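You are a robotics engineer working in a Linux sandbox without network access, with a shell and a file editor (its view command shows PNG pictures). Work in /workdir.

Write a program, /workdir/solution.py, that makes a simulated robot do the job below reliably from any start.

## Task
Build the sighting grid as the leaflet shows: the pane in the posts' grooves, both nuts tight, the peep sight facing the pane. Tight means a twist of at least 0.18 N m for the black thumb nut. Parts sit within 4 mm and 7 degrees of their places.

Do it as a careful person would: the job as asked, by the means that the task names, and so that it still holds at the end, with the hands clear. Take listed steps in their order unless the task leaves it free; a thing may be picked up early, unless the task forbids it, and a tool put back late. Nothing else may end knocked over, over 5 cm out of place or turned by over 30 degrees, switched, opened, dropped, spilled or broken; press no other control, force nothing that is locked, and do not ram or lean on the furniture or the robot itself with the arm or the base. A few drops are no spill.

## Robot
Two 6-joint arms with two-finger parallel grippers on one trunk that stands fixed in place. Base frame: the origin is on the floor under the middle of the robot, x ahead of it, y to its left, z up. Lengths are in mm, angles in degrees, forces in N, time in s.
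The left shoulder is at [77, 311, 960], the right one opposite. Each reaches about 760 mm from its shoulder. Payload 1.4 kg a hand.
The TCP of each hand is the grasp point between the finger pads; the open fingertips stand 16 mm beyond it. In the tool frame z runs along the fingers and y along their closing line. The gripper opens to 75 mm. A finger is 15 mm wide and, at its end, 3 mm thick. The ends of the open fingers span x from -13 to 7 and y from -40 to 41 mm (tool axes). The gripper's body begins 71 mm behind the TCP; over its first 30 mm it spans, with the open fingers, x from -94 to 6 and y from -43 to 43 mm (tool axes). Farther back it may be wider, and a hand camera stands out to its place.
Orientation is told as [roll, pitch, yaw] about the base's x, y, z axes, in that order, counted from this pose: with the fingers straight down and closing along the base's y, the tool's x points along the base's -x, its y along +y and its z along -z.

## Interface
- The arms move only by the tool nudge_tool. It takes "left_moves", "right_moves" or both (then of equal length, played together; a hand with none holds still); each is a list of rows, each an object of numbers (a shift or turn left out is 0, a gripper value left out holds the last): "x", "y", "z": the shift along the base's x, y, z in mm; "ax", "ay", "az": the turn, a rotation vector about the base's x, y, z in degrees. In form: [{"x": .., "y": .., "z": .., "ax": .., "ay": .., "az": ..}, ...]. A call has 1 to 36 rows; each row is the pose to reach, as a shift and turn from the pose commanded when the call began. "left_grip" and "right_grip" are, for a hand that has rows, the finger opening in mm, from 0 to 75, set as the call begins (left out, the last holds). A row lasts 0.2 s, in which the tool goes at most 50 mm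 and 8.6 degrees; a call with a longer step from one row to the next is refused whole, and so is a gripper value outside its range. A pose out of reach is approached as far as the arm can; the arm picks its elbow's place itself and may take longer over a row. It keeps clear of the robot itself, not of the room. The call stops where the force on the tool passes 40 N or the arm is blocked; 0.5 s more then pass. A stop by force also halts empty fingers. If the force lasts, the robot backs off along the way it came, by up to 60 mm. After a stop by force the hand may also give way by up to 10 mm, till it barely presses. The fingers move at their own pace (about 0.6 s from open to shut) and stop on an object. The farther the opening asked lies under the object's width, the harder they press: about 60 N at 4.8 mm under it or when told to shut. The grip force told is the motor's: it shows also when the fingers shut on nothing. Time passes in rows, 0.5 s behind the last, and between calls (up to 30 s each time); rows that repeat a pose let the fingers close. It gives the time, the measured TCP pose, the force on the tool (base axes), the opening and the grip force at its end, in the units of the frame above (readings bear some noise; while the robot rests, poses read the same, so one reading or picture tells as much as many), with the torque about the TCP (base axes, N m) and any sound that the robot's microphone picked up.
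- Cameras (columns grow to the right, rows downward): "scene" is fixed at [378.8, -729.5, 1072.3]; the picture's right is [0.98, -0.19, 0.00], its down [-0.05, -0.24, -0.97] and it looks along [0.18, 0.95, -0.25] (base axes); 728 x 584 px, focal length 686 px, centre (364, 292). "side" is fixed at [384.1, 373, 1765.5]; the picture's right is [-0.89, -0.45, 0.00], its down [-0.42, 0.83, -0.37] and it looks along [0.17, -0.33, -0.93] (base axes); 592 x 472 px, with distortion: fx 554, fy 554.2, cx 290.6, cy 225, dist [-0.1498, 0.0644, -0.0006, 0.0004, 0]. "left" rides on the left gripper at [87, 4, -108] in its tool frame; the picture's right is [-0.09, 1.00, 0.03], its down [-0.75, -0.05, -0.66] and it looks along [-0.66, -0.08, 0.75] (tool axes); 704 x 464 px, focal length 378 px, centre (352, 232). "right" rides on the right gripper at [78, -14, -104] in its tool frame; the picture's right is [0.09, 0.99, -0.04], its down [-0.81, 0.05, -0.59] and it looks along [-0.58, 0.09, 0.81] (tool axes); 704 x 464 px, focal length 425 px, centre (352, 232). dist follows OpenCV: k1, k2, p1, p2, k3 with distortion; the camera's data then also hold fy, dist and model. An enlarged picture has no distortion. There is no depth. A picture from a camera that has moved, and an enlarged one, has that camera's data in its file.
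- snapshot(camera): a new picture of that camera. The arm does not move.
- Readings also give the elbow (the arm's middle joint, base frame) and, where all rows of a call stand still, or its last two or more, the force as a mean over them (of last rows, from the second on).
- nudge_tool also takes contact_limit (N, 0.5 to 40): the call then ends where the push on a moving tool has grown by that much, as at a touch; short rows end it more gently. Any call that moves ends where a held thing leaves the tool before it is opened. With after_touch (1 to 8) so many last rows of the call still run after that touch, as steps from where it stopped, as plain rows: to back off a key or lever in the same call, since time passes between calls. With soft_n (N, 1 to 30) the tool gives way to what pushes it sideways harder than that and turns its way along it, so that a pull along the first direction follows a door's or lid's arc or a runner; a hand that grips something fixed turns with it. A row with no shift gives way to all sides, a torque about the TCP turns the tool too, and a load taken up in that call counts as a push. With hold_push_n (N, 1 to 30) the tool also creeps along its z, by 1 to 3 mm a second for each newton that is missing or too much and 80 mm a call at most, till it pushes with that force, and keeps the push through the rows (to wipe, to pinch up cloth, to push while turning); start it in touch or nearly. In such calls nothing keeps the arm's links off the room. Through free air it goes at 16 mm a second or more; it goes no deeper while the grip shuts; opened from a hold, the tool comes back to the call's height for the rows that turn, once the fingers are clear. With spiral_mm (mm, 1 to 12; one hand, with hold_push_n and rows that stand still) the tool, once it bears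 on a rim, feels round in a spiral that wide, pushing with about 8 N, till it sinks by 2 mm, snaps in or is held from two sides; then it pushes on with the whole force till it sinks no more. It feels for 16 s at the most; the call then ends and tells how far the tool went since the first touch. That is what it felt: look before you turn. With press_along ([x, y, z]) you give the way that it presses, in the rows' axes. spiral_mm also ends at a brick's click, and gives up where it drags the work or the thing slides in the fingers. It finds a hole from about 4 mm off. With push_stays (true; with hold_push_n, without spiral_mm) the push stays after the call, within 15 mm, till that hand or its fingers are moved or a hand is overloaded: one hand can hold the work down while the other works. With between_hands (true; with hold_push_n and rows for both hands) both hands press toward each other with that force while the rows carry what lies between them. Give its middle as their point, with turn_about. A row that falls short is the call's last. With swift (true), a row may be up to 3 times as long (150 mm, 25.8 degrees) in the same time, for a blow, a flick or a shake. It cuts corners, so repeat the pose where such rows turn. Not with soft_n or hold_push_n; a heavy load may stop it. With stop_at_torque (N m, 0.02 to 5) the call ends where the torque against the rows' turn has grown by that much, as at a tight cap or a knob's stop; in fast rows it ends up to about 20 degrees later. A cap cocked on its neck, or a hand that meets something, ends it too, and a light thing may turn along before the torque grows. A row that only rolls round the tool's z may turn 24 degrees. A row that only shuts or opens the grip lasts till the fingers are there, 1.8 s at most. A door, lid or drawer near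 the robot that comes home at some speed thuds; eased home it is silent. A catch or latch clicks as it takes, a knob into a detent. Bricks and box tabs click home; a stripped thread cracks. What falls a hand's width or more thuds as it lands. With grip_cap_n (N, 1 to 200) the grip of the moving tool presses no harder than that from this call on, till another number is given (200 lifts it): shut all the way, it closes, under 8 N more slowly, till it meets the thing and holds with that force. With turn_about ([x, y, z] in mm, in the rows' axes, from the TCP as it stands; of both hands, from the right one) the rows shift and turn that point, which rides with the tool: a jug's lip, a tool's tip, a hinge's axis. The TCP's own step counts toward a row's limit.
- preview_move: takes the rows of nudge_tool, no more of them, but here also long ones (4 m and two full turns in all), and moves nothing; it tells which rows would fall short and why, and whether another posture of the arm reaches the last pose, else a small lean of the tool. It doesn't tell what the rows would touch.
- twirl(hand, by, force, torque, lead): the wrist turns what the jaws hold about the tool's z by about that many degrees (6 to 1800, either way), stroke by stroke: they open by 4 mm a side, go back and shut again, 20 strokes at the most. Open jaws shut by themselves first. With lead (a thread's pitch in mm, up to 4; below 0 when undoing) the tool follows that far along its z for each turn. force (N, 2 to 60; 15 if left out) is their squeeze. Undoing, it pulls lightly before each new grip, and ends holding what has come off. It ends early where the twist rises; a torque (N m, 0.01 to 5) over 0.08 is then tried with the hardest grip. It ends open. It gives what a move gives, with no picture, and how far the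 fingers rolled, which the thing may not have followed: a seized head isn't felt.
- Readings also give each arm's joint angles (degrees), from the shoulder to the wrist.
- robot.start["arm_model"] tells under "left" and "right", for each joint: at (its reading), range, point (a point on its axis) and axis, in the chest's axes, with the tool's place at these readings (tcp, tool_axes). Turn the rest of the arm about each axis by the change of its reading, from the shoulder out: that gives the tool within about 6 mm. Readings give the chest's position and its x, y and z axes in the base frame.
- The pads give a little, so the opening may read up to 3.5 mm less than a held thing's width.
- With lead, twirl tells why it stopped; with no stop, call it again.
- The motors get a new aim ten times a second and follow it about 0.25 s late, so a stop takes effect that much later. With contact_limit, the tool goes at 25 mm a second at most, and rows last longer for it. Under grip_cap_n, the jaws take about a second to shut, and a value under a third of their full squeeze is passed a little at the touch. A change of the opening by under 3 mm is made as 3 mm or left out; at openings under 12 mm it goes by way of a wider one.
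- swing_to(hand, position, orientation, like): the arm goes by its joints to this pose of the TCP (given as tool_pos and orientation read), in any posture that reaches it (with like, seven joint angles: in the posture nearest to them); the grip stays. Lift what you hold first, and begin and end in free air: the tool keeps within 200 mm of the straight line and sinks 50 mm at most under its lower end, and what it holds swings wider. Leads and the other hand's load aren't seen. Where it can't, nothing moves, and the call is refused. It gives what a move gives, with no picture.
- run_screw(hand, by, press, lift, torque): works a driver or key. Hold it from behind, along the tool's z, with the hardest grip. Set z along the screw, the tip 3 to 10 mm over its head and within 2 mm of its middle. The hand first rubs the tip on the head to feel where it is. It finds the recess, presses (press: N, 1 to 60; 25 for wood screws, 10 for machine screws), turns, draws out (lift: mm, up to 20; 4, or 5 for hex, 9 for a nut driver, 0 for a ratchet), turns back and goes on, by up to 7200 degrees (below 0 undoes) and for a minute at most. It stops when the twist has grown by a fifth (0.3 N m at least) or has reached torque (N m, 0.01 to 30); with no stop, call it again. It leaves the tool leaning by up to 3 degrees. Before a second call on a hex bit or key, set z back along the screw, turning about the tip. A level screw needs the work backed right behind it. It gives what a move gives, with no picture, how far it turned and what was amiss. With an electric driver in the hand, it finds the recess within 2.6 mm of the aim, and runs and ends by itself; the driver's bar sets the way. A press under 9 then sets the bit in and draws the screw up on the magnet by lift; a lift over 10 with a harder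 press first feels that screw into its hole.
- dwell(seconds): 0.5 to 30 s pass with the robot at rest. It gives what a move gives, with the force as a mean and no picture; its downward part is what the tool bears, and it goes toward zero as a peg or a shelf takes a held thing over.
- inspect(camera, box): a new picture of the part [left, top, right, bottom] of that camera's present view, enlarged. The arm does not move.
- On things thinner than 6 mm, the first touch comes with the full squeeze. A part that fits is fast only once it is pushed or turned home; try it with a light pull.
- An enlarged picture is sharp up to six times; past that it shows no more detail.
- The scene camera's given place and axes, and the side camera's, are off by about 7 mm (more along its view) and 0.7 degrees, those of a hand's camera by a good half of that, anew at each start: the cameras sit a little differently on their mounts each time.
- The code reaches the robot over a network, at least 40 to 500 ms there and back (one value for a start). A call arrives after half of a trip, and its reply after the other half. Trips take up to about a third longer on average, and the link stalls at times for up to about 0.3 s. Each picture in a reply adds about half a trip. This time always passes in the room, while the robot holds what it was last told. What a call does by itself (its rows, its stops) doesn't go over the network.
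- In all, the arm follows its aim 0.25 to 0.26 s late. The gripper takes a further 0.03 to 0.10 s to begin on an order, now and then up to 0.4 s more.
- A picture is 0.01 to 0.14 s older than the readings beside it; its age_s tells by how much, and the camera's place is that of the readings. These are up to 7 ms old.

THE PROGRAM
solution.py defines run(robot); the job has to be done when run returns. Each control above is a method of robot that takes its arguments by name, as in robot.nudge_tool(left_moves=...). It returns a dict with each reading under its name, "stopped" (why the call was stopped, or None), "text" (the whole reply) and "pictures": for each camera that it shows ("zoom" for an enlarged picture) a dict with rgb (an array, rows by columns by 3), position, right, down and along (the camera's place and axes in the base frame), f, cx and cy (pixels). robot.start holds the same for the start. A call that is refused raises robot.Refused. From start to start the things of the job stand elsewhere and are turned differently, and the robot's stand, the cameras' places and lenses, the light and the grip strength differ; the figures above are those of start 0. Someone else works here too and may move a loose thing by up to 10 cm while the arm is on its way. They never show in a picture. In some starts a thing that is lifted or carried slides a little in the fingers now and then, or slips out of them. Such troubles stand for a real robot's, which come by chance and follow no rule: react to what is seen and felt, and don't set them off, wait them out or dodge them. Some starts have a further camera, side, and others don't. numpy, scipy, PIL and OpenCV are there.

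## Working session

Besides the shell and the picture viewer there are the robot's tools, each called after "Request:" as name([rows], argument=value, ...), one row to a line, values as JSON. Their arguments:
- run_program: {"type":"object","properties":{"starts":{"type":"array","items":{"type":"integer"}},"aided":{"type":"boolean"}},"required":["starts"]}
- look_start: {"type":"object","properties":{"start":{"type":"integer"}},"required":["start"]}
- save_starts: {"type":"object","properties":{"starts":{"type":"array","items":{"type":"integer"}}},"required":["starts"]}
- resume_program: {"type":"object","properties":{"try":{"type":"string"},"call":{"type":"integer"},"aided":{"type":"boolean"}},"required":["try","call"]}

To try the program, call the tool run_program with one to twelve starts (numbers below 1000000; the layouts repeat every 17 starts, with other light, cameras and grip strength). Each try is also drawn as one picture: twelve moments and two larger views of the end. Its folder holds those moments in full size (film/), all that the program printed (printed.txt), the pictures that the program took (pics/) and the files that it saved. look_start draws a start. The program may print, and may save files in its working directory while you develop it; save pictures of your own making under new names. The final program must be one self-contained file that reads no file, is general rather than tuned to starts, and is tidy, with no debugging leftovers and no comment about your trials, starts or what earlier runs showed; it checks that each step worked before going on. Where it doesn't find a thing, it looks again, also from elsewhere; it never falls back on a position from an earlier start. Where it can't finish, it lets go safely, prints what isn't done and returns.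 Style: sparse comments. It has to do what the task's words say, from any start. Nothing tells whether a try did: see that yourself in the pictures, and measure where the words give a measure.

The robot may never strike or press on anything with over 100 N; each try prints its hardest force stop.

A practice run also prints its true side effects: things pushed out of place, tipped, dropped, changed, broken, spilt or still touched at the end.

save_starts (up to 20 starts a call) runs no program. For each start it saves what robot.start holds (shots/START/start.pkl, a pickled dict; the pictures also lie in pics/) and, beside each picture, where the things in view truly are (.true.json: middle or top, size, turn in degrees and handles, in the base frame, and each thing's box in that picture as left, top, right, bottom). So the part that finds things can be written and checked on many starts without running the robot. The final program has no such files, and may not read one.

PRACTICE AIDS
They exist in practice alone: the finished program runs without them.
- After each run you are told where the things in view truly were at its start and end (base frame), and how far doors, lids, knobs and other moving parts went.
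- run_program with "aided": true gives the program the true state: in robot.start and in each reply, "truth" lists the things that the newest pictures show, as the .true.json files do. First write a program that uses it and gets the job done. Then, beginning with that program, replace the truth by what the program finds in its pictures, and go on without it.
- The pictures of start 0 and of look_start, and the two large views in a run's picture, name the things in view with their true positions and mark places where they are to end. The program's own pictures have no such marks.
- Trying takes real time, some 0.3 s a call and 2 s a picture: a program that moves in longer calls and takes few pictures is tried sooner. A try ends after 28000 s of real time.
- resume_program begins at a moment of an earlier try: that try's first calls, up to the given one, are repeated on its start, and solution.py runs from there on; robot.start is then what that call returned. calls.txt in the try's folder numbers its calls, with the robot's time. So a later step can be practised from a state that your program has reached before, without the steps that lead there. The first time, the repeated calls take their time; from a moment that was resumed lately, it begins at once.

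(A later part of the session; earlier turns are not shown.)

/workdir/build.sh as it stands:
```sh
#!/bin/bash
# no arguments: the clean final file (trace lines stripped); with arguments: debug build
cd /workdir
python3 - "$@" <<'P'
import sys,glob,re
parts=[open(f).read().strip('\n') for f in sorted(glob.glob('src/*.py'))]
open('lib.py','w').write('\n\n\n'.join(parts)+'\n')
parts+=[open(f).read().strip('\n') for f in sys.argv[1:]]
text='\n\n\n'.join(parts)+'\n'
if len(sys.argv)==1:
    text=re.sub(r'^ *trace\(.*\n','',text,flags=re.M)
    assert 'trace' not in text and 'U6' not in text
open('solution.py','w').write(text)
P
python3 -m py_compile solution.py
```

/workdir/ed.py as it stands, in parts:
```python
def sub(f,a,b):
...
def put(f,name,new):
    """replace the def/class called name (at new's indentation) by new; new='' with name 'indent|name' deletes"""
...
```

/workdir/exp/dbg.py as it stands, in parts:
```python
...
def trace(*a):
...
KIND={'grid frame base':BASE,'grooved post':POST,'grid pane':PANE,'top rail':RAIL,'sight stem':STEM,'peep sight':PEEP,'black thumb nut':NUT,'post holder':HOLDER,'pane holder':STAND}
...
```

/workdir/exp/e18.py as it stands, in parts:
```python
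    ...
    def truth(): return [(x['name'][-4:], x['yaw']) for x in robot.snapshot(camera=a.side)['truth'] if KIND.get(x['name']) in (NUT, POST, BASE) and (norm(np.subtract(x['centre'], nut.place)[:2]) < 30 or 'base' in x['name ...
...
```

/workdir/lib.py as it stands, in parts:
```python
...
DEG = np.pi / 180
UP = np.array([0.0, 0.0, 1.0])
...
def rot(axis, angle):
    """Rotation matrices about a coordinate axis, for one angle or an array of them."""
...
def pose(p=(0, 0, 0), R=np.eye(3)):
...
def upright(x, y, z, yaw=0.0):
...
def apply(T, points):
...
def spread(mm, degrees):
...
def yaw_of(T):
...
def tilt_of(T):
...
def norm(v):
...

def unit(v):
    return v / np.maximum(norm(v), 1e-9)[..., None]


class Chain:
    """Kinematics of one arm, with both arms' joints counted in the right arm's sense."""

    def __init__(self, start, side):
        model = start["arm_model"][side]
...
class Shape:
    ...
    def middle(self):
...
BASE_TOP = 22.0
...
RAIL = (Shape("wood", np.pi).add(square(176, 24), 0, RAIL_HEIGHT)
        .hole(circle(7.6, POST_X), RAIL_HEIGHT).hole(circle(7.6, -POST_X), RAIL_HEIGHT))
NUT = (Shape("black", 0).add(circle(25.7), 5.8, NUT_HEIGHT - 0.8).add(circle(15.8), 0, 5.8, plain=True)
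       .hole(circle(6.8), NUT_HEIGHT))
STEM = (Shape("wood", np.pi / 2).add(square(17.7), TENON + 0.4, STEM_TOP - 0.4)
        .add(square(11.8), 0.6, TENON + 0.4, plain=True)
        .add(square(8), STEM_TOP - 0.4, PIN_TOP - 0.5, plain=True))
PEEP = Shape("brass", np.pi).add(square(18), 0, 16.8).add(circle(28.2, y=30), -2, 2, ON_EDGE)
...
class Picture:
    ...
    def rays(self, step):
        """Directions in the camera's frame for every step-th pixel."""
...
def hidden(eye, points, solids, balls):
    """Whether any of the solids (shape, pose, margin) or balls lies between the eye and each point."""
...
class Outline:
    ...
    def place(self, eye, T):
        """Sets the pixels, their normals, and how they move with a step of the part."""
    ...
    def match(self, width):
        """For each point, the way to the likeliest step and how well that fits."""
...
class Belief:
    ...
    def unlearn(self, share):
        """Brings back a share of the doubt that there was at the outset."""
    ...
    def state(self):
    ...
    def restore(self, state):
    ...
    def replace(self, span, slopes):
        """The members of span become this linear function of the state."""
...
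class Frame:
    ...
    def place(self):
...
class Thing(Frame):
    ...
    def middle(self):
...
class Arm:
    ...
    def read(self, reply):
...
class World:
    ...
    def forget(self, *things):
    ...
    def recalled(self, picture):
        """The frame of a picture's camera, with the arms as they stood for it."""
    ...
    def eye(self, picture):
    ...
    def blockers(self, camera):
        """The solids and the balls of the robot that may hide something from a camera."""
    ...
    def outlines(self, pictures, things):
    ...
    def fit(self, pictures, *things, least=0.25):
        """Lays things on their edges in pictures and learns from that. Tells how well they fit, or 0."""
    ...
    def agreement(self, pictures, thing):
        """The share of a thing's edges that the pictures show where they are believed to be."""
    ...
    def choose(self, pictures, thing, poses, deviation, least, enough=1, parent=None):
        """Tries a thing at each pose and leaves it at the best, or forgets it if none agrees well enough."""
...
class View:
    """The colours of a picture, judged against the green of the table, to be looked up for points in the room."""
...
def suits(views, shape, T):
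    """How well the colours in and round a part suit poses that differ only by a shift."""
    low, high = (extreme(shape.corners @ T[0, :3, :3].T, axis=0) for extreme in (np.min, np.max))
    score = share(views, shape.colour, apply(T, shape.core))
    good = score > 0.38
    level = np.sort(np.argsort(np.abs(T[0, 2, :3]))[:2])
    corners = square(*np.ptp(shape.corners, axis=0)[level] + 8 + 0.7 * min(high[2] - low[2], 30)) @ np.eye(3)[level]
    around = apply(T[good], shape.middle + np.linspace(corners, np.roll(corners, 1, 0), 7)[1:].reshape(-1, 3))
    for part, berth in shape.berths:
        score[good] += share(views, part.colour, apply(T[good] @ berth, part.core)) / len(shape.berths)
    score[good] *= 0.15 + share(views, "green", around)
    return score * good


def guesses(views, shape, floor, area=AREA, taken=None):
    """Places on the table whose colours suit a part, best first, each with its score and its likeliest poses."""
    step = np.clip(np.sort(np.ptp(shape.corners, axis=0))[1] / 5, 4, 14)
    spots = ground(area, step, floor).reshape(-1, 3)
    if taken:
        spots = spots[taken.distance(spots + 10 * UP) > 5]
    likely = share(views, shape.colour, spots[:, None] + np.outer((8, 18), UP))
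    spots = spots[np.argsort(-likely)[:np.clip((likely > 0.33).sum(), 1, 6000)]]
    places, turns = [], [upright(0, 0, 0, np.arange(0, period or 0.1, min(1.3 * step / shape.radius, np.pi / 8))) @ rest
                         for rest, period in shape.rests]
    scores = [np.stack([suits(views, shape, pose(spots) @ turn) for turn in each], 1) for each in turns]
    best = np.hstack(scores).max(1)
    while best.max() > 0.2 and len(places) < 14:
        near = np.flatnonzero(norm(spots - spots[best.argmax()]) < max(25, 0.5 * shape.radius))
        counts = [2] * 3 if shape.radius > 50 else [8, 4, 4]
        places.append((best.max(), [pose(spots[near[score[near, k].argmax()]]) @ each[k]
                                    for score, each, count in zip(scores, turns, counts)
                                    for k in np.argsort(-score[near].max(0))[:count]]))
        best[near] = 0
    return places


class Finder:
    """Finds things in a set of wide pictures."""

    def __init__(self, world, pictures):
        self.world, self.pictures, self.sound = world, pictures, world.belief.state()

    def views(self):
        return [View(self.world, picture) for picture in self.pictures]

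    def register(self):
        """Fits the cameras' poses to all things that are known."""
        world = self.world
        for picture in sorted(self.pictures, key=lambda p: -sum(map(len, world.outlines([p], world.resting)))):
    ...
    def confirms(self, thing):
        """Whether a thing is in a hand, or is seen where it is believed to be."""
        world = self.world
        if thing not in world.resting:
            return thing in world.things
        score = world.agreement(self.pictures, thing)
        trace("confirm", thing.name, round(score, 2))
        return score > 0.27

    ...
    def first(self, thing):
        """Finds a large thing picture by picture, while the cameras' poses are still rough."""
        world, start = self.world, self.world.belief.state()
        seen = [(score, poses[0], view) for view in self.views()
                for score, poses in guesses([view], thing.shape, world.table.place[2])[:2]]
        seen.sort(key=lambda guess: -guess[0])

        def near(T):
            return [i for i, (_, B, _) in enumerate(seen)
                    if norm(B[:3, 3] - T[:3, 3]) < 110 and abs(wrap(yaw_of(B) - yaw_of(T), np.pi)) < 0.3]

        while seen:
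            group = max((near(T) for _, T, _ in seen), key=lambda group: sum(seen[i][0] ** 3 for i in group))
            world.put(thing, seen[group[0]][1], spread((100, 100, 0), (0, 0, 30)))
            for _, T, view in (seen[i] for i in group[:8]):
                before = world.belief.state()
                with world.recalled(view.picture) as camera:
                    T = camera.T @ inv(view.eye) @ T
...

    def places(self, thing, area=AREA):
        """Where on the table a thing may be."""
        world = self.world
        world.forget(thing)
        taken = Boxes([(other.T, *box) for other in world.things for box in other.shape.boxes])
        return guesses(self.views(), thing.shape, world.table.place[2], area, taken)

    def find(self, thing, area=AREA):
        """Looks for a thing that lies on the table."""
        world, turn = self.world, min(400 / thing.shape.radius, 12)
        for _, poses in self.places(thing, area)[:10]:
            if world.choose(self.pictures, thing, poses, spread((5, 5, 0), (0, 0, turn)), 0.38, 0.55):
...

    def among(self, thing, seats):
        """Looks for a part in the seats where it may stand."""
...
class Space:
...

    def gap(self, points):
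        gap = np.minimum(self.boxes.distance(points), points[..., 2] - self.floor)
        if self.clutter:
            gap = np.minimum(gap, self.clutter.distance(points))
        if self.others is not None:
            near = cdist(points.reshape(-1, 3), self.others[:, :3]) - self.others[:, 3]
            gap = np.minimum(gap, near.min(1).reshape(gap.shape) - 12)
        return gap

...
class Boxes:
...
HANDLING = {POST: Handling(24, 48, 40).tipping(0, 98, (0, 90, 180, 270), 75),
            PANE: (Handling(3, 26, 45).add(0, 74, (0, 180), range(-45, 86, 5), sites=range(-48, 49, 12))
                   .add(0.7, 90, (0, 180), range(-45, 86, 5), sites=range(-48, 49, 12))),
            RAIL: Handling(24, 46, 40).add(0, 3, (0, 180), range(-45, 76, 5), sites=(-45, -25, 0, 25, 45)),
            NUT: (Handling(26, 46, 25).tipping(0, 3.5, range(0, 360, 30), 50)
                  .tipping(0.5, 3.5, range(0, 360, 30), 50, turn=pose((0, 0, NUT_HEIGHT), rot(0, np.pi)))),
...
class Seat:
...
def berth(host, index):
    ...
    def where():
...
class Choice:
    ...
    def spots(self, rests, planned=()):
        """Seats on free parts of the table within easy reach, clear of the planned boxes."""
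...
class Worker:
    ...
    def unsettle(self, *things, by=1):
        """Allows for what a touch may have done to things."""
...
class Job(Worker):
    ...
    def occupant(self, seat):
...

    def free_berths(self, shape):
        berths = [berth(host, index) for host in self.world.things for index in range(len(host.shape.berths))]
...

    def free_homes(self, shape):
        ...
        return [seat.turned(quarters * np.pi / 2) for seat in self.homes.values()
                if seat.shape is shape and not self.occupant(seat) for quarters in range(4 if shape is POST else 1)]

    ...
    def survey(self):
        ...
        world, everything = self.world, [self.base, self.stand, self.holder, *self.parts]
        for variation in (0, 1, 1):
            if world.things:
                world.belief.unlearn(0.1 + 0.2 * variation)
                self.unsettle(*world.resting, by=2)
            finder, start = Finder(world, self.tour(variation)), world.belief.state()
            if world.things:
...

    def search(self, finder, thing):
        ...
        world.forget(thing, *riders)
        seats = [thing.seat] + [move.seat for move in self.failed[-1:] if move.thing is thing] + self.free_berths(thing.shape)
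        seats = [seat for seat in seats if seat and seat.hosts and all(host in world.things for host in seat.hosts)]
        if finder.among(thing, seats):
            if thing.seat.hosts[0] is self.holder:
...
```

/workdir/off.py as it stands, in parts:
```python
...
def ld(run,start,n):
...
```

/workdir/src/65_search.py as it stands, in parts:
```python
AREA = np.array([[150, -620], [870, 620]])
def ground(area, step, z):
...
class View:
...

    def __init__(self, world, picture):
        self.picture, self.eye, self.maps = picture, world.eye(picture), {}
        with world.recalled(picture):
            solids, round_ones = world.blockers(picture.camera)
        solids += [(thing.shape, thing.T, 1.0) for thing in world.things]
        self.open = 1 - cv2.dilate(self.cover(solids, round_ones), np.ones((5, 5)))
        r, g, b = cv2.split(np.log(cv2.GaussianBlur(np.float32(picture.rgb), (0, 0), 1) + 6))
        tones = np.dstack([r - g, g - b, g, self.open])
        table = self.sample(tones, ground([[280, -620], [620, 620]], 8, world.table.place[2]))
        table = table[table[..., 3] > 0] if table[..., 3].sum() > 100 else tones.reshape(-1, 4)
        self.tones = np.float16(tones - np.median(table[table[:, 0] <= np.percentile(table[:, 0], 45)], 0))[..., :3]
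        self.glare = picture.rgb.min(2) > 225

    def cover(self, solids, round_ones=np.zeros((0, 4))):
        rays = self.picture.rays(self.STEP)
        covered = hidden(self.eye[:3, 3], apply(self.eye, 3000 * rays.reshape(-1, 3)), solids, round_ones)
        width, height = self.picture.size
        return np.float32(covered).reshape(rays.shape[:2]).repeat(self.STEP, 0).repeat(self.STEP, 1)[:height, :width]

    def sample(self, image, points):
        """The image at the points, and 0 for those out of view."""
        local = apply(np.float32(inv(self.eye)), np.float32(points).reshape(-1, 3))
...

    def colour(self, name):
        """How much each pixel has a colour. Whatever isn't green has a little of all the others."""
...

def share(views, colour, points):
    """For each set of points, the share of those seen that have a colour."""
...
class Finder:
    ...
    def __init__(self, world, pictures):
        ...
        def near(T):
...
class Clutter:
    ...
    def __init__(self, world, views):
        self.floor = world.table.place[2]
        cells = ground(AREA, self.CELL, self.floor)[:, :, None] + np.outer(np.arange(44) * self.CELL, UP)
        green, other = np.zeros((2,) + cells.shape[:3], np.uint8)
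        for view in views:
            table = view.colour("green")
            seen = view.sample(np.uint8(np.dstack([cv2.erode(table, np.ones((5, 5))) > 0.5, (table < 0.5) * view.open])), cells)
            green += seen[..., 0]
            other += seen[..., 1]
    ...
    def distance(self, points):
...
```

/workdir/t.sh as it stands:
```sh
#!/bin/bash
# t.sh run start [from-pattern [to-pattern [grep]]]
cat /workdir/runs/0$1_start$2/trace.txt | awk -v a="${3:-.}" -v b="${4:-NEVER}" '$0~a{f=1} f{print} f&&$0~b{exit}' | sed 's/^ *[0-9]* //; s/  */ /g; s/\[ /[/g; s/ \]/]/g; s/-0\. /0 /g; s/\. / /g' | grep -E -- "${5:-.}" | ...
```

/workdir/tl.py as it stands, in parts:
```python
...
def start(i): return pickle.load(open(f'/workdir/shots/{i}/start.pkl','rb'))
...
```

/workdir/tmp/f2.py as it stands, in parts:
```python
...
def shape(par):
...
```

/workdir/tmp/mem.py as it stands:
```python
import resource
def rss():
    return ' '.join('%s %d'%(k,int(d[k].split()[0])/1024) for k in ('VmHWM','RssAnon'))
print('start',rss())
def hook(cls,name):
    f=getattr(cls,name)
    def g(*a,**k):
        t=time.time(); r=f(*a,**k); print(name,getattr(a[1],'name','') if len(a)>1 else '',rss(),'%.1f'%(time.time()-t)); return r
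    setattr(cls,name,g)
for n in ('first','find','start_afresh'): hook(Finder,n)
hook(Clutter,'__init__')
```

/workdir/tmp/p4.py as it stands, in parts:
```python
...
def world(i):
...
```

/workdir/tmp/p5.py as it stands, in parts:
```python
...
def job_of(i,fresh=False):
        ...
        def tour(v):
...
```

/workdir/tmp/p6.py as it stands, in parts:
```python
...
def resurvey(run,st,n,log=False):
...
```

```bash
cd /workdir && ./t.sh 39 3 '===== tow nut' '===== post' | cut -c1-190 | head -20;  ./t.sh 42 1006 '===== tow nut' 'FREE' | cut -c1-190 | head -24; grep nut runs/039_start3/truth.txt | head -5; cat v.sh
```

```text
===== tow nut left [-0.03 -6.77 16.07] [-0.2 -0.64 -0.74] [36.98 36.98 0.] [174.9 118.18 744.24] -2.8885707737260784 [211.87 155.16 744.24] -2.8885707
 fit 92 all left base 0.51 lder 0.35 rail 0.46 nut 0.69 nut 0.47
 fit 93 inger le:93/0.08 le:94/0.11 [0 0 0 0 0 0.]
 fit 94 nut le:57/0.47 [0 0 0 0 0 -0.2]
 fit 95 nut le:70/0.50 [0 0 0 0 0 0.2]
at grasp [-0.68 -0.91 0.1 0.29 0.02 -0.13]
 fit 96 nut le:56/0.48 sc:102/0.44 si:79/0.47 [-3.2 -2.9 -0.1 0 0 2.4]
guess nut [206 152 752.] 0 0 0.49
 fit 97 nut le:57/0.50 sc:101/0.44 si:78/0.47 [-3.9 -2.6 -0.1 0 0 -2.4]
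guess nut [206 152 752.] 0 -13 0.48
 fit 98 nut le:59/0.48 sc:104/0.36 si:80/0.45 [-2.1 -2.7 -0.1 0 0 5.1]
guess nut [206 152 752.] 0 10 0.45
 fit 99 nut le:58/0.50 sc:99/0.43 si:78/0.48 [-4.9 -2.5 -0.1 0 0 2.2]
guess nut [206 152 752.] 0 -16 0.49
 fit 100 nut le:61/0.45 sc:100/0.39 si:86/0.45 [-1.2 -2.8 -0.1 0 0 1.2]
guess nut [206 152 752.] 0 14 0.47
TOWED [206.08 151.63 744.81] -0.4642060337103016
STEP 3 clock 177.0
===== post in socket 1 left 0.4 tilt 35 clock 177.0
===== tow nut left [-0.04 -6.1 17.37] [-0.38 -0.64 -0.66] [36.98 -36.98 0.] [171.51 114.89 733.23] -7.891278502867371 [208.49 77.91 733.23] -7.8912785
 fit 152 all left base 0.92 lder 0.37 nut 0.45 nut 0.61 rail 0.70
 fit 153 inger le:74/0.03 le:79/0.02 [0 0 0 0 0 0.]
 fit 154 nut le:55/0.44 [0 0 0 0 0 0.1]
 fit 155 nut le:64/0.49 [0 0 0 0 0 -0.1]
at grasp [-0.3 0.09 -0.49 0.3 -0.13 -0.04]
 fit 156 nut le:57/0.00 sc:111/0.00 si:82/0.00 [0 0 0 0 0 0.]
guess nut [217 74 741.] 0 -7 0.0
 fit 157 nut le:57/0.00 sc:109/0.00 si:82/0.00 [0 0 0 0 0 0.]
guess nut [218 73 741.] 0 -15 0.0
 fit 158 nut le:56/0.00 sc:113/0.00 si:83/0.00 [0 0 0 0 0 0.]
guess nut [216 74 741.] 0 0 0.0
 fit 159 nut le:56/0.00 sc:110/0.00 si:85/0.00 [0 0 0 0 0 0.]
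guess nut [218 73 741.] 0 -23 0.0
 fit 160 nut le:55/0.00 sc:108/0.00 si:85/0.00 [0 0 0 0 0 0.]
guess nut [215 74 741.] 0 8 0.0
SETBACK the nut did not follow the fingers
FREE 2 clock 253.9
2  black thumb nut [175.0, 119.0, 754.0] 167.0 0
2  black thumb nut [267.0, -72.0, 754.0] 112.0 0
95  black thumb nut [206.0, 152.0, 754.0] 164.0 0
187  black thumb nut [267.0, -73.0, 770.0] 112.0 0
188  black thumb nut [416.0, 217.0, 932.0] -163.0 3
#!/bin/bash
# v.sh run cols width pattern...
cd /workdir; rm -f tmp/a.png
python3 - "$@" <<'P'
import sys
from tl import *
r,c,w,*ps=sys.argv[1:]
fs=[f for p in ps for f in sorted(glob.glob(f'runs/{r}/'+(('fit%03d_*'%int(p)) if p.isdigit() else p)))]
mont(fs,'tmp/a.png',int(c),int(w)); print(len(fs),'pictures')
P
```

```bash
cd /workdir && cat ed.py && python3 - <<'E'
from ed import *
sub('10','''def unit(v):
    return v / np.maximum(norm(v), 1e-9)[..., None]''','''def unit(v):
    return v / np.maximum(norm(v), 1e-9)[..., None]


def batchwise(function, points):
    """One value for each point, worked out a few thousand at a time to spare memory."""
    flat = points.reshape(-1, 3)
    return np.concatenate([function(batch) for batch in np.array_split(flat, len(flat) // 6000 + 1)]).reshape(points.shape[:-1])''')
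s=open('src/65_search.py').read()
a=s.index('    def __init__(self, world, picture):'); b=s.index('    def sample(self')
s=s[:a]+'''    def __init__(self, world, picture):
        self.picture, self.eye = picture, world.eye(picture)
        with world.recalled(picture):
            solids, round_ones = world.blockers(picture.camera)
        solids += [(thing.shape, thing.T, 1.0) for thing in world.things]
        self.open = 1 - cv2.dilate(self.cover(solids, round_ones), np.ones((5, 5)))
        r, g, b = cv2.split(np.log(cv2.GaussianBlur(np.float32(picture.rgb), (0, 0), 1) + 6))
        tones = np.dstack([r - g, g - b, g, self.open])
        table = self.sample(tones, ground([[280, -620], [620, 620]], 8, world.table.place[2]))
        table = table[table[..., 3] > 0] if table[..., 3].sum() > 100 else tones.reshape(-1, 4)
        colours = self.colours(*cv2.split(tones - np.median(table[table[:, 0] <= np.percentile(table[:, 0], 45)], 0))[:3])
        self.green = np.uint8(colours["green"] > 0.5)
        self.maps = {name: np.dstack([np.uint8(amount * self.open * 10 + 0.5), self.open * 10]) for name, amount in colours.items()}

    def cover(self, solids, round_ones):
        far = apply(self.eye, 3000 * self.picture.rays(self.STEP))
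        covered = batchwise(lambda points: hidden(self.eye[:3, 3], points, solids, round_ones), far)
        width, height = self.picture.size
        return np.uint8(covered).repeat(self.STEP, 0).repeat(self.STEP, 1)[:height, :width]

'''+s[b:]
a=s.index('    def colour(self, name):'); b=s.index('def share(')
s=s[:a]+'''    def colours(self, red, yellow, light):
        """How much each pixel has each colour. Whatever isn't green has a little of all the others."""
        glare = np.float32(self.picture.rgb.min(2) > 225)
        margins = {"green": (0.11 + 0.45 * np.maximum(yellow, 0) - red, 0.32 - yellow, (light + 1.5) / 4, 0.5 - glare),
                   "white": (0.08 - yellow, (light + 0.6) / 4),
                   "black": (-0.04 - yellow, (-0.1 - light) / 4),
                   "wood": (yellow + 0.3 * red - 0.1, (light + 1.3) / 4),
                   "brass": (yellow - 0.2, yellow - 0.8 * red)}
        own = {name: np.clip(0.5 + np.minimum.reduce(margin) / 0.08, 0, 1) for name, margin in margins.items()}
        return {name: own[name] if name == "green" else (1 - own["green"]) * (0.35 + 0.65 * own[name]) for name in own}

    def shows(self, colour, points):
        """For each point, how much it shows a colour and whether it is seen at all, both from 0 to 10."""
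        return self.sample(self.maps[colour], points)


'''+s[b:]
s=s.replace('''            table = view.colour("green")
            seen = view.sample(np.uint8(np.dstack([cv2.erode(table, np.ones((5, 5))) > 0.5, (table < 0.5) * view.open])), cells)
''','''            seen = view.sample(np.dstack([cv2.erode(view.green, np.ones((5, 5))), (1 - view.green) * view.open]), cells)
''').replace("cells = ground(AREA, self.CELL, self.floor)[:, :, None] + np.outer(np.arange(44) * self.CELL, UP)","cells = np.float32(ground(AREA, self.CELL, self.floor)[:, :, None] + np.outer(np.arange(44) * self.CELL, UP))")
open('src/65_search.py','w').write(s)
sub('70','''            near = cdist(points.reshape(-1, 3), self.others[:, :3]) - self.others[:, 3]
            gap = np.minimum(gap, near.min(1).reshape(gap.shape) - 12)''','''            gap = np.minimum(gap, (cdist(points, self.others[:, :3]) - self.others[:, 3]).min(1) - 12)''')
sub('70','''    def gap(self, points):
        gap = np.minimum(self.boxes.distance(points), points[..., 2] - self.floor)''','''    def gap(self, points):
        return batchwise(self.nearest, points)

    def nearest(self, points):
        gap = np.minimum(self.boxes.distance(points), points[:, 2] - self.floor)''')
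E
./build.sh exp/dbg.py; export OMP_NUM_THREADS=1 OPENBLAS_NUM_THREADS=1; (cat tmp/p5.py tmp/mem.py; echo "J=job_of(12,True); print(rss()); t=time.time(); print(sim(J)); print(rss(),time.time()-t)")|python3 -
```

```text
def sub(f,a,b):
    import glob
    f=glob.glob('/workdir/src/%s*'%f)[0] if f.isdigit() else f
    s=open(f).read(); assert s.count(a)==1,(f,s.count(a),a); open(f,'w').write(s.replace(a,b))
def put(f,name,new):
    """replace the def/class called name (at new's indentation) by new; new='' with name 'indent|name' deletes"""
    import glob,re
    f=glob.glob('/workdir/src/%s*'%f)[0] if f.isdigit() else f
    s=open(f).read(); m=list(re.finditer(r'^( *)(def|class) %s\b'%name,s,re.M)); assert len(m)==1,(f,name,len(m)); m=m[0]
    e=re.compile(r'\n+(?= {0,%d}\S)|\n*\Z'%len(m.group(1))).search(s,m.end())
    new=new.strip('\n')
    open(f,'w').write(s[:m.start()]+new+s[e.start():] if new else s[:m.start()].rstrip('\n')+s[e.start():])
start VmHWM 95 RssAnon 50
first base VmHWM 309 RssAnon 259 3.6
find pane holder VmHWM 323 RssAnon 272 3.1
find post holder VmHWM 323 RssAnon 272 5.4
find rail VmHWM 328 RssAnon 259 6.7
start_afresh  VmHWM 328 RssAnon 259 1.9
find nut VmHWM 328 RssAnon 273 3.1
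find nut VmHWM 331 RssAnon 261 3.0
find stem VmHWM 347 RssAnon 260 7.0
find peep sight VmHWM 347 RssAnon 282 6.3
start_afresh  VmHWM 347 RssAnon 282 2.5
__init__  VmHWM 360 RssAnon 260 0.3
12 11 base 5/0 0 0 2 2 2 1 1 0 2 1 2
VmHWM 360 RssAnon 256
post 0.3r45 post 0.3r30 pane 0.7l45 rail 1.3r30 nut 0.6l40 Sl25/150 nut 0.9r-19 Sr5/225 stem 0.4r35 peep 1.2l10
VmHWM 360 RssAnon 256 9.400251388549805
```

```bash
cd /workdir && export OMP_NUM_THREADS=1 OPENBLAS_NUM_THREADS=1; (cat tmp/p5.py; cat <<'E'
import tracemalloc
tracemalloc.start()
peaks={}
def hook(cls,name):
    f=getattr(cls,name) if cls else globals()[name]
    def g(*a,**k):
        c0=tracemalloc.get_traced_memory()[0]; tracemalloc.reset_peak(); r=f(*a,**k); c,p=tracemalloc.get_traced_memory()
        key=(cls.__name__ if cls else '',name); peaks[key]=max(peaks.get(key,(0,)),(p>>20,c0>>20,c>>20)); return r
    setattr(cls,name,g) if cls else globals().__setitem__(name,g)
hook(View,'__init__'); hook(Clutter,'__init__'); hook(None,'guesses'); hook(None,'best_shift'); hook(World,'outlines')
J=job_of(12,True); print(peaks)
E
)|python3 -
```

```text
12 11 base 5/0 0 0 2 2 2 1 1 0 2 1 2
{('World', 'outlines'): (176, 175, 176), ('View', '__init__'): (217, 174, 178), ('Clutter', '__init__'): (217, 178, 181)}
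```

```bash
cd /workdir && python3 - <<'E'
from ed import *
sub('65','    def __init__(self, world, picture):','    def __init__(self, world, picture, colours):')
sub('65','''        colours = self.colours(*cv2.split(tones - np.median(table[table[:, 0] <= np.percentile(table[:, 0], 45)], 0))[:3])
        self.green = np.uint8(colours["green"] > 0.5)
        self.maps = {name: np.dstack([np.uint8(amount * self.open * 10 + 0.5), self.open * 10]) for name, amount in colours.items()}
''','''        tones -= np.median(table[table[:, 0] <= np.percentile(table[:, 0], 45)], 0)
        green = self.amount(tones, "green") * (picture.rgb.min(2) <= 225)
        self.green, self.maps = np.uint8(green > 0.5), {}
        for colour in ("green", *colours):
            amount = green if colour == "green" else (1 - green) * (0.35 + 0.65 * self.amount(tones, colour))
            self.maps[colour] = np.dstack([np.uint8(amount * self.open * 10 + 0.5), self.open * 10])

    @staticmethod
    def amount(tones, colour):
        red, yellow, light, _ = cv2.split(tones)
        margins = {"green": (0.11 + 0.45 * np.maximum(yellow, 0) - red, 0.32 - yellow, (light + 1.5) / 4),
                   "white": (0.08 - yellow, (light + 0.6) / 4),
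                   "black": (-0.04 - yellow, (-0.1 - light) / 4),
                   "wood": (yellow + 0.3 * red - 0.1, (light + 1.3) / 4),
                   "brass": (yellow - 0.2, yellow - 0.8 * red)}
        return np.clip(0.5 + np.minimum.reduce(margins[colour]) / 0.08, 0, 1)
''')
put('65','colours','')
put('65','views','''    def views(self, *shapes):
        return [View(self.world, picture, [shape.colour for shape in shapes]) for picture in self.pictures]''')
sub('65','for view in self.views()\n','for view in self.views(thing.shape)\n')
put('65','places','''    def places(self, shape):
        """Where on the table a thing of some shape may be."""
        taken = Boxes([(thing.T, *box) for thing in self.world.things for box in thing.shape.boxes])
        return guesses(self.views(shape, *{part for part, _ in shape.berths}), shape, self.world.table.place[2], taken)''')
sub('65','def guesses(views, shape, floor, area=AREA, taken=None):','def guesses(views, shape, floor, taken=None):')
sub('65','spots = ground(area, step, floor)','spots = ground(AREA, step, floor)')
sub('65','''    def find(self, thing, area=AREA):''','''    def find(self, thing):''')
sub('65','''        for _, poses in self.places(thing, area)[:10]:''','''        world.forget(thing)
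        for _, poses in self.places(thing.shape)[:10]:''')
E
./build.sh exp/dbg.py
cat > tmp/cand.py <<'E'
import re
def first_survey(run,st):
    L=open('runs/%03d_start%d/trace.txt'%(run,st)).read().split('SURVEY')[0]
    k=int(re.findall(r' fit (\d+) ',L)[-1]); w,pics,_=ld(run,st,k); return w,pics
def truths(run,st,upto=10**9):
    out=[]
    for l in open('runs/%03d_start%d/truth.txt'%(run,st)):
        m=re.match(r'(\d+) +(.*) (\[.*\]) (\S+) (\S+)',l)
        if int(m[1])<=upto: out.append(dict(name=m[2],centre=eval(m[3]),yaw=float(m[4]),tilt=float(m[5])))
    return out
def cands(run,st):
    w,pics=first_survey(run,st); tr=truths(run,st,2); F=Finder(w,pics)
    for t in [t for t in w.things if t.shape in (RAIL,NUT,STEM,PEEP)]:
        if t.shape is NUT and t is not [x for x in w.things if x.shape is NUT][0]: continue
        s0=w.belief.state(); things=list(w.things); w.forget(t); out=[]
        for c,poses in F.places(t.shape)[:6]:
            w.choose(pics,t,poses,spread((5,5,0),(0,0,min(400/t.shape.radius,12))),0,.6)
            ok=min(norm(t.middle-x['centre']) for x in tr if KIND[x['name']] is t.shape)<16
            out.append('%s%d/%d%s'%('*'*int(ok),c*100,100*w.agreement(pics,t),'L'*int(tilt_of(t.T)>.5))); w.belief.restore(s0)
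        w.things=things; print(st,t.name[:4],' '.join(out),flush=True)
E
export OMP_NUM_THREADS=1 OPENBLAS_NUM_THREADS=1
(cat tmp/p5.py tmp/cand.py; echo "for s in (1013,1005,1006,1007,1008,1016): cands(42,s)")|timeout 570 python3 - > tmp/c1.txt 2>&1 &
(cat tmp/p5.py tmp/cand.py; echo "for s in (1009,1010,1011,1012,1014): cands(42,s)")|timeout 570 python3 - > tmp/c2.txt 2>&1; wait; cat tmp/c1.txt tmp/c2.txt
```

```text
1013 rail *96/70 *80/70 *66/70 64/28 63/4 59/6
1013 nut *87/64 54/17L 50/18L 49/19L 45/29L 42/25L
1013 stem 85/31 84/40L *81/67 72/14L 70/17L 65/20
1013 peep *83/53 78/37L 66/22 65/37L 60/21L 51/15L
1005 rail *97/65 *76/64 73/24 *62/65 57/23 56/17
1005 nut *93/66 50/11L 49/9L 46/19L 44/10L 38/32
1005 stem *81/62 79/22 70/20L 69/17 68/16L 60/21L
1005 peep *60/57 47/19L 35/18L 33/13 32/16L 32/25
1006 rail *90/75 *68/75 65/16 *64/75 60/14 59/17
1006 nut *91/53 58/44L 55/30L 43/25L 42/29L 41/25L
1006 stem 84/28L *75/53 69/19 64/16L 64/14 62/21
1006 peep *72/62 *60/61 55/31 53/28L 36/16 32/20L
1007 rail *94/69 73/24 *62/70 *60/70 58/8 57/4
1007 nut *99/71 51/11 50/11 50/11L 45/15L 42/15L
1007 stem *96/65 81/25 67/18L 64/28L 62/10L 62/16L
1007 peep *93/66 40/24L 38/24L 38/31L 31/15L 31/22
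1008 rail *96/74 *70/74 70/29 *65/74 60/15 57/27
1008 nut *93/72 58/12L 54/10L 52/17L 51/12L 45/14
1008 stem 87/27 *70/64 70/16 67/22L 64/24 60/16L
1008 peep *68/54 53/26L 34/17 28/28L 28/17 27/18L
1016 rail *88/65 76/27 *64/65 *64/65 60/30 59/8
1016 nut *91/75 57/20L 52/26L 50/17L 49/18L 48/15
1016 stem *89/61 85/29L 72/17 68/13 67/20L 67/22L
1016 peep *88/62 73/35L 54/35L 47/28L 46/35L 43/19L
1009 rail *92/74 69/27 *67/74 *63/74 61/8 55/9
1009 nut *101/75 47/12L 44/11L 41/13 38/27L 35/17L
1009 stem *89/70 83/25 68/14L 68/19 63/14 60/23L
1009 peep *71/64 61/19 52/15L 52/20L 48/17 47/15
1010 rail *94/79 *70/79 *65/79 61/27 59/10 58/17
1010 nut *101/68 54/15 53/15L 53/15L 52/17L 52/16
1010 stem *91/65 85/25L 81/34L 70/18L 67/18 61/21
1010 peep *91/61 85/29L 72/39L 66/17 62/35L 61/19L
1011 rail *83/66 76/17 63/26 *62/67 58/8 57/14
1011 nut *103/70 49/30L 47/33 43/33L 36/28L 32/32L
1011 stem 82/30L 79/30L 74/38L 69/16L *68/55 66/25L
1011 peep *84/55 50/46L 45/28L 37/36 35/19L 34/15L
1012 rail *91/66 *67/66 65/26 60/32 56/12 55/9
1012 nut *98/65 57/10 55/9 53/11L 50/9L 48/10L
1012 stem *87/58 83/23L 71/12L 59/22L 58/17 58/19
1012 peep *65/48 47/28 *44/48 38/20L 33/22 31/13
1014 rail *86/74 75/25 63/16 62/14 60/24 58/10
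1014 nut *84/74 52/24L 47/14 45/13L 44/16L 44/29
1014 stem 83/22 *81/62 67/19L 65/16L 64/17L 63/21L
1014 peep *92/62 70/27L 53/30L 40/26L 35/22L 35/18
```

```bash
cd /workdir && export OMP_NUM_THREADS=1 OPENBLAS_NUM_THREADS=1; cat > tmp/p8.py <<'E'
import re
def after_survey(run,st,n):
    L=open('runs/%03d_start%d/trace.txt'%(run,st)).read()
    L=(L.split('FREE %d '%n)[1] if n else L).split('SURVEY')[0]
    k=int(re.findall(r' fit (\d+) ',L)[-1]); w,pics,_=ld(run,st,k); return w,pics
E
(cat tmp/p5.py tmp/p8.py; cat <<'E'
FL=pose((0,0,21),rot(1,np.pi))
w,pics=after_survey(42,1006,2)
n=[t for t in w.things if t.shape is NUT and tilt_of(t.T)>1][0]
def test(w,pics,n):
    T=n.T; par=n.parent; w.forget(n); V=[View(w,p,['black']) for p in pics]
    for X in (T,T@FL):
        w.choose(pics,n,[X],spread((2,2,0.3),(0,0,8)),0,parent=par)
        print(n.middle.round(1),int(yaw_of(n.T)/DEG),round(w.agreement(pics,n),2),share(V,'black',apply(n.T,NUT.core)).round(2),share(V,'green',apply(n.T,NUT.core)).round(3),[(o.picture.camera[:2],len(o)) for o in w.outlines(pics,[n])])
test(w,pics,n)
for k in (319,321,335,341):
    w,pics,(n,)=ld(42,1006,k); print(k); test(w,pics,n)
E
)|python3 -; ./v.sh 042_start1006 3 420 321 335
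```

```text
[192.6 102.4 747. ] -140 0.42 0.74 0.167 [('sc', 51), ('si', 33), ('le', 52), ('le', 53), ('le', 52), ('ri', 42), ('ri', 52), ('ri', 12), ('ri', 55)]
[189.1 106.7 746.8] 41 0.61 0.82 0.092 [('sc', 40), ('si', 43), ('le', 46), ('le', 52), ('le', 52), ('ri', 42), ('ri', 52), ('ri', 11), ('ri', 51)]
319
[193.9 102.7 747. ] -135 0.36 0.69 0.17 [('ri', 51)]
[189.9 106.9 747. ] 38 0.49 0.86 0.011 [('ri', 47)]
321
[194.2 103.  747. ] -141 0.31 0.66 0.238 [('ri', 64), ('sc', 109), ('si', 78)]
[190.6 107.4 747.2] 38 0.5 0.67 0.248 [('ri', 65), ('sc', 104), ('si', 84)]
335
[ 291.7 -227.9  746.6] 30 0.32 0.64 0.089 [('ri', 55), ('sc', 98), ('si', 34)]
[ 294.6 -232.4  746.7] -150 0.41 0.76 0.019 [('ri', 49), ('sc', 95), ('si', 49)]
341
[ 291.8 -227.2  747. ] 30 0.26 0.49 0.431 [('ri', 52), ('sc', 98), ('si', 67)]
[ 294.3 -233.   746.4] -150 0.45 0.62 0.304 [('ri', 56), ('sc', 95), ('si', 84)]
6 pictures
```

View /workdir/tmp/a.png

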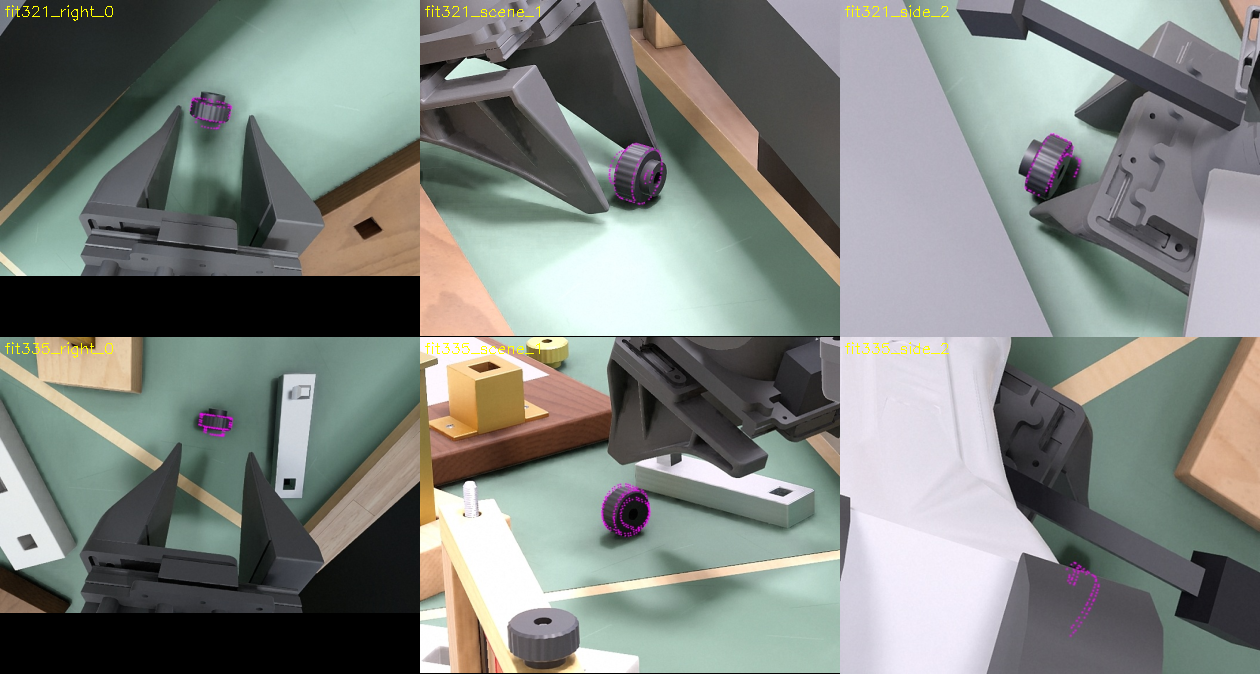

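```bash
cd /workdir && python3 - <<'E'
from ed import *
put('60','choose','''    def choose(self, pictures, thing, poses, deviation, least, enough=1, parent=None, odds=itertools.repeat(0)):
        """Tries a thing at each pose and leaves it at the best, or forgets it if none agrees well enough."""
        before, best = self.belief.state(), (least, None)
        for T, bonus in zip(poses, odds):
            self.put(thing, T, deviation, parent)
            self.fit(pictures, thing)
            score = self.agreement(pictures, thing) + bonus
            trace("guess", thing.name, thing.middle.round(), int(tilt_of(thing.T) / DEG), int(yaw_of(thing.T) / DEG), round(score, 2))
            if score > best[0]:
                best = score, self.belief.state()
            self.belief.restore(before)
            if score > enough:
                break
        if best[1]:
            self.belief.restore(best[1])
        else:
            self.forget(thing)
        return thing in self.things''')
put('65','find','''    def find(self, thing):
        """Looks for a thing that lies about. On its side it has more look-alikes, among them itself reversed."""
        world, shape = self.world, thing.shape
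        tries = [(0.8, thing.T)] + [(colours, T) for colours, poses in self.places(shape) for T in poses]
        odds = [0.3 * min(colours - 0.8, 0.1) - 0.06 * (tilt_of(T) > 0.5) for colours, T in tries]
        deviation = spread((5, 5, 0), (0, 0, min(400 / shape.radius, 12))) + self.leniency * spread((0, 0, 2), (3, 3, 0))
        if not world.choose(self.pictures, thing, [T for _, T in tries], deviation, 0.38 - 0.05 * self.leniency, 0.52, odds=odds):
            return False
        turns = upright(*thing.middle, DEG * np.array([0, 20, -20, 180, 160, 200])) @ pose(-thing.middle)
        return tilt_of(thing.T) < 0.5 or world.choose(self.pictures, thing, turns @ thing.T, deviation, 0.25)''')
sub('65','''    """Finds things in a set of wide pictures."""

    def __init__(self, world, pictures):
        self.world, self.pictures, self.sound = world, pictures, world.belief.state()''','''    """Finds things in a set of wide pictures. With leniency they may lie askew and be seen less well."""

    def __init__(self, world, pictures, leniency):
        self.world, self.pictures, self.leniency, self.sound = world, pictures, leniency, world.belief.state()''')
sub('65','return score > 0.27','return score > (0.48 if thing.shape in HANDLING and not thing.seat else 0.27)')
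sub('65','''    if taken:
''','''    if taken:
        spots[taken.distance(spots + 18 * UP) == 0, 2] += BASE_TOP
''')
sub('65','len(places) < 14','len(places) < 10')
sub('65','''    score[good] *= 0.15 + share(views, "green", around)''','''    score[good] *= 0.15 + np.maximum(share(views, "green", around), 0.8 - share(views, shape.colour, around))''')
sub('90','''        for variation in (0, 1, 1):
            if world.things:
                world.belief.unlearn(0.1 + 0.2 * variation)
                self.unsettle(*world.resting, by=2)
            finder, start = Finder(world, self.tour(variation)), world.belief.state()''','''        for tours in range(3):
            if world.things:
                world.belief.unlearn(0.3 if tours else 0.1)
                self.unsettle(*world.resting, by=2)
            finder, start = Finder(world, self.tour(tours > 0), tours), world.belief.state()''')
E
./build.sh exp/dbg.py; export OMP_NUM_THREADS=1 OPENBLAS_NUM_THREADS=1
cat > tmp/p9.py <<'E'
def rs(run,st,n):
    t=time.time(); J=resurvey(run,st,n); print('   ',[(t.name[:4],t.middle.round(),int(tilt_of(t.T)/DEG),int(yaw_of(t.T)/DEG)) for t in J.parts if t in J.world.things and not t.seat],open('tmp/log.txt').read().count('SURVEY'),'tours',int(time.time()-t),'s',flush=True); return J
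E
grep -c FREE runs/040_start2[246]/trace.txt
(cat tmp/p5.py tmp/p6.py tmp/p9.py; echo "J=rs(42,1006,2); print(sim(J)); J=rs(42,1013,1); print(sim(J));  J=rs(40,26,2); print(sim(J))")|timeout 570 python3 - > tmp/c1.txt 2>&1 &
(cat tmp/p5.py tmp/p6.py tmp/p9.py; echo "J=rs(40,22,1); print(sim(J))")|timeout 570 python3 - > tmp/c2.txt 2>&1; wait; cat tmp/c1.txt tmp/c2.txt
```

```text
runs/040_start22/trace.txt:8
runs/040_start24/trace.txt:2
runs/040_start26/trace.txt:9
42 1006 2 ba 0.59 pa 0.48 po 0.59 po 0.61 po 0.63 pa 0.55 nu 0.56 st 0.45 pe 0.46 ra 0.51 nu 0.44 11 ['in place 1 of the post holder', 'in place 2 of the post holder', 'in place 1 of the pane holder', 'on the base']
    [('nut', array([189., 107., 747.]), 90, 39), ('nut', array([263., -76., 741.]), 0, 13), ('stem', array([365., 352., 760.]), 0, 40), ('peep', array([220., 337., 756.]), 0, 114)] 1 tours 29 s
post 0.4l35 post 0.2l45 pane 0.3l20 rail 0.7l25 nut 0.5l45 Sl0/235 nut 4.4l60L Sl0/230 stem 0.4l30 peep 3.0l0L
42 1013 1 ba 0.40 pa 0.45 po 0.48 po 0.36 po 0.42 pa 0.33 ra 0.33 nu 0.34 nu 0.34 pe 0.41 st 0.45 11 ['in socket 2', 'in socket 1', 'in the grooves', 'on the posts', 'on stud 2', 'on stud 1']
    [('stem', array([392., 240., 770.]), 0, 86), ('peep', array([277.,  42., 766.]), 0, 60)] 1 tours 18 s
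stem 0.4l40 peep 0.9r40
40 26 2 ba 0.59 pa 0.64 po 0.58 po 0.48 po 0.48 pa 0.38 nu 0.06 nu 0.55 st 0.59 pe 0.52 ra 0.58 11 ['in socket 2', 'in socket 1', 'in the grooves', 'on the posts']
    [('nut', array([ 356., -488., 1052.]), 53, 23), ('nut', array([ 373., -325.,  747.]), 0, -8), ('stem', array([631., -76., 766.]), 0, 61), ('peep', array([693., 197., 761.]), 0, -168)] 1 tours 5 s
nut 0.3r47 Sr40/110 nut> 0.1r0 nut 0.7r0 nut> 0.1r0 nut 0.7r0 nut> 0.1r0 nut 0.7r0 nut> 0.1r0 nut 0.7r0 nut> 0.1r0 nut 0.7r0 nut> 0.1r0 nut 0.7r0 nut> 0.1r0 nut 0.7r0 nut> 0.1r0 nut 0.7r0 nut> 0.1r0 nut 0.7r0
40 22 1 ba 0.66 pa 0.61 po 0.50 po 0.65 po 0.06 pa 0.63 ra 0.58 nu 0.60 nu 0.62 pe 0.52 st 0.33 11 ['in place 2 of the post holder', 'in place 3 of the post holder', 'in place 1 of the pane holder']
    [('rail', array([361., -23., 748.]), 0, 82), ('nut', array([ 351., -215.,  748.]), 0, 8), ('nut', array([ 389., -293.,  748.]), 0, 2), ('stem', array([406., 292., 778.]), 8, 64), ('peep', array([504., 198., 761.]), 0, 19)] 3 tours 99 s
post 0.5l45 ***the part that goes in socket 2 is not found within reach
```

```bash
cd /workdir && python3 - <<'E'
from ed import *
put('65','find','''    def find(self, thing):
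        """Looks for a thing that lies about. It takes more to believe that it is on its side."""
        world, shape = self.world, thing.shape
        tries = [(0.8, thing.T)] + [(colours, T) for colours, poses in self.places(shape) for T in poses]
        odds = [0.3 * min(colours - 0.8, 0.1) - 0.06 * (tilt_of(T) > 0.5) for colours, T in tries]
        deviation = spread((5, 5, 0), (0, 0, min(400 / shape.radius, 12))) + self.leniency * spread((0, 0, 2), (3, 3, 0))
        return world.choose(self.pictures, thing, [T for _, T in tries], deviation, 0.36, 0.53, odds=odds)''')
sub('65','With leniency they may lie askew and be seen less well.','With leniency they may lie askew.')
sub('65','''        places.append((best.max(), [pose(spots[near[score[near, k].argmax()]]) @ each[k]
                                    for score, each, count in zip(scores, turns, counts)
                                    for k in np.argsort(-score[near].max(0))[:count]]))''','''        places.append((best.max(), [upright(*spots[near[score[near, k].argmax()]], reverse) @ each[k]
                                    for score, each, count, (_, period) in zip(scores, turns, counts, shape.rests)
                                    for k in np.argsort(-score[near].max(0))[:count]
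                                    for reverse in ((0, np.pi) if period > np.pi else (0,))]))''')
E
./build.sh exp/dbg.py; export OMP_NUM_THREADS=1 OPENBLAS_NUM_THREADS=1
(cat tmp/p5.py tmp/p6.py tmp/p9.py | sed 's/log.txt/log1.txt/'; echo "J=rs(42,1006,2); J=rs(40,26,4); print(sim(J))")|timeout 570 python3 - > tmp/c1.txt 2>&1 &
(cat tmp/p5.py tmp/p6.py tmp/p9.py; echo "J=rs(40,22,3); print(sim(J))")|timeout 570 python3 - > tmp/c2.txt 2>&1; wait; cat tmp/c1.txt tmp/c2.txt; grep 'guess post' tmp/log.txt | sort -t' ' -k1,1 | awk '{print $NF, $0}' | sort -rn | head -5;  grep 'guess nut' tmp/log1.txt | awk '{print $NF, $0}' | sort -rn | head -5
```

```text
42 1006 2 ba 0.51 pa 0.44 po 0.52 po 0.52 po 0.57 pa 0.49 nu 0.49 st 0.44 pe 0.43 ra 0.49 nu 0.41 11 ['in place 1 of the post holder', 'in place 2 of the post holder', 'in place 1 of the pane holder', 'on the base']
    [('nut', array([189., 107., 747.]), 89, 39), ('nut', array([263., -76., 741.]), 0, 13), ('stem', array([365., 352., 760.]), 0, 41), ('peep', array([220., 337., 756.]), 0, 114)] 1 tours 11 s
40 26 4 ba 0.57 pa 0.61 po 0.59 po 0.52 po 0.48 pa 0.37 nu 0.54 st 0.57 pe 0.53 ra 0.57 nu 0.54 11 ['in socket 2', 'in socket 1', 'in the grooves', 'on the posts', 'on stud 1', 'on stud 1']
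    [('stem', array([632., -77., 765.]), 0, 62), ('peep', array([693., 195., 761.]), 0, -168)] 1 tours 5 s
***the part that goes on stud 2 is not found within reach
40 22 3 ba 0.65 pa 0.54 po 0.51 po 0.63 pa 0.55 ra 0.61 nu 0.61 nu 0.61 pe 0.55 po 0.63 10 ['in socket 1', 'in socket 1', 'in place 1 of the pane holder']
    [('rail', array([360., -21., 748.]), 0, 82), ('nut', array([ 351., -213.,  748.]), 0, 21), ('nut', array([ 388., -292.,  748.]), 0, 16), ('peep', array([503., 200., 762.]), 0, 18)] 3 tours 115 s
***the part that goes in socket 2 is not found within reach
```

```bash
cd /workdir && python3 - <<'E'
from ed import *
sub('90','''        seats = [thing.seat] + [move.seat for move in self.failed[-1:] if move.thing is thing] + self.free_berths(thing.shape)
        seats = [seat for seat in seats if seat and seat.hosts and all(host in world.things for host in seat.hosts)]
        if finder.among(thing, seats):''','''        seats = [thing.seat] + [move.seat for move in self.failed[-1:] if move.thing is thing]
        seats += [berth(host, index) for host in world.things for index in range(len(host.shape.berths))]
        if finder.among(thing, [seat for seat in seats if seat and seat.hosts and self.is_free(seat, thing.shape)]):''')
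put('90','free_berths','''    def is_free(self, seat, shape):
        """Whether a seat is there to take a part of some shape."""
        things = self.world.things
        return (seat.shape is shape and all(host in things for host in seat.hosts)
                and not any(part.seat and part.shape is shape and norm(part.place - seat.where()[:3, 3]) < 20 for part in things))''')
sub('90','if seat.shape is shape and not self.occupant(seat) for quarters','if self.is_free(seat, shape) for quarters')
E
./build.sh exp/dbg.py; export OMP_NUM_THREADS=1 OPENBLAS_NUM_THREADS=1
(cat tmp/p5.py tmp/p6.py tmp/p9.py | sed 's/log.txt/log1.txt/'; echo "J=rs(40,26,4); print(sim(J))")|timeout 570 python3 - > tmp/c1.txt 2>&1 &
(cat tmp/p5.py tmp/p6.py tmp/p9.py; echo "J=rs(40,22,3); print(sim(J))")|timeout 570 python3 - > tmp/c2.txt 2>&1; wait; cat tmp/c1.txt tmp/c2.txt; grep 'guess post' tmp/log.txt | sort -t' ' -k1,1 | awk '{print $NF, $0}' | sort -rn | head -5;  grep 'guess nut' tmp/log1.txt | awk '{print $NF, $0}' | sort -rn | head -5
```

```text
40 26 4 ba 0.57 pa 0.61 po 0.59 po 0.52 po 0.48 pa 0.37 nu 0.54 st 0.57 pe 0.53 ra 0.57 nu 0.54 11 ['in socket 2', 'in socket 1', 'in the grooves', 'on the posts', 'on stud 1', 'on stud 1']
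    [('stem', array([632., -77., 765.]), 0, 62), ('peep', array([693., 195., 761.]), 0, -168)] 1 tours 5 s
***the part that goes on stud 2 is not found within reach
40 22 3 ba 0.65 pa 0.54 po 0.51 po 0.63 pa 0.55 ra 0.61 nu 0.61 nu 0.61 pe 0.55 po 0.63 10 ['in socket 1', 'in socket 1', 'in place 1 of the pane holder']
    [('rail', array([360., -21., 748.]), 0, 82), ('nut', array([ 351., -213.,  748.]), 0, 21), ('nut', array([ 388., -292.,  748.]), 0, 16), ('peep', array([503., 200., 762.]), 0, 18)] 3 tours 116 s
***the part that goes in socket 2 is not found within reach
```

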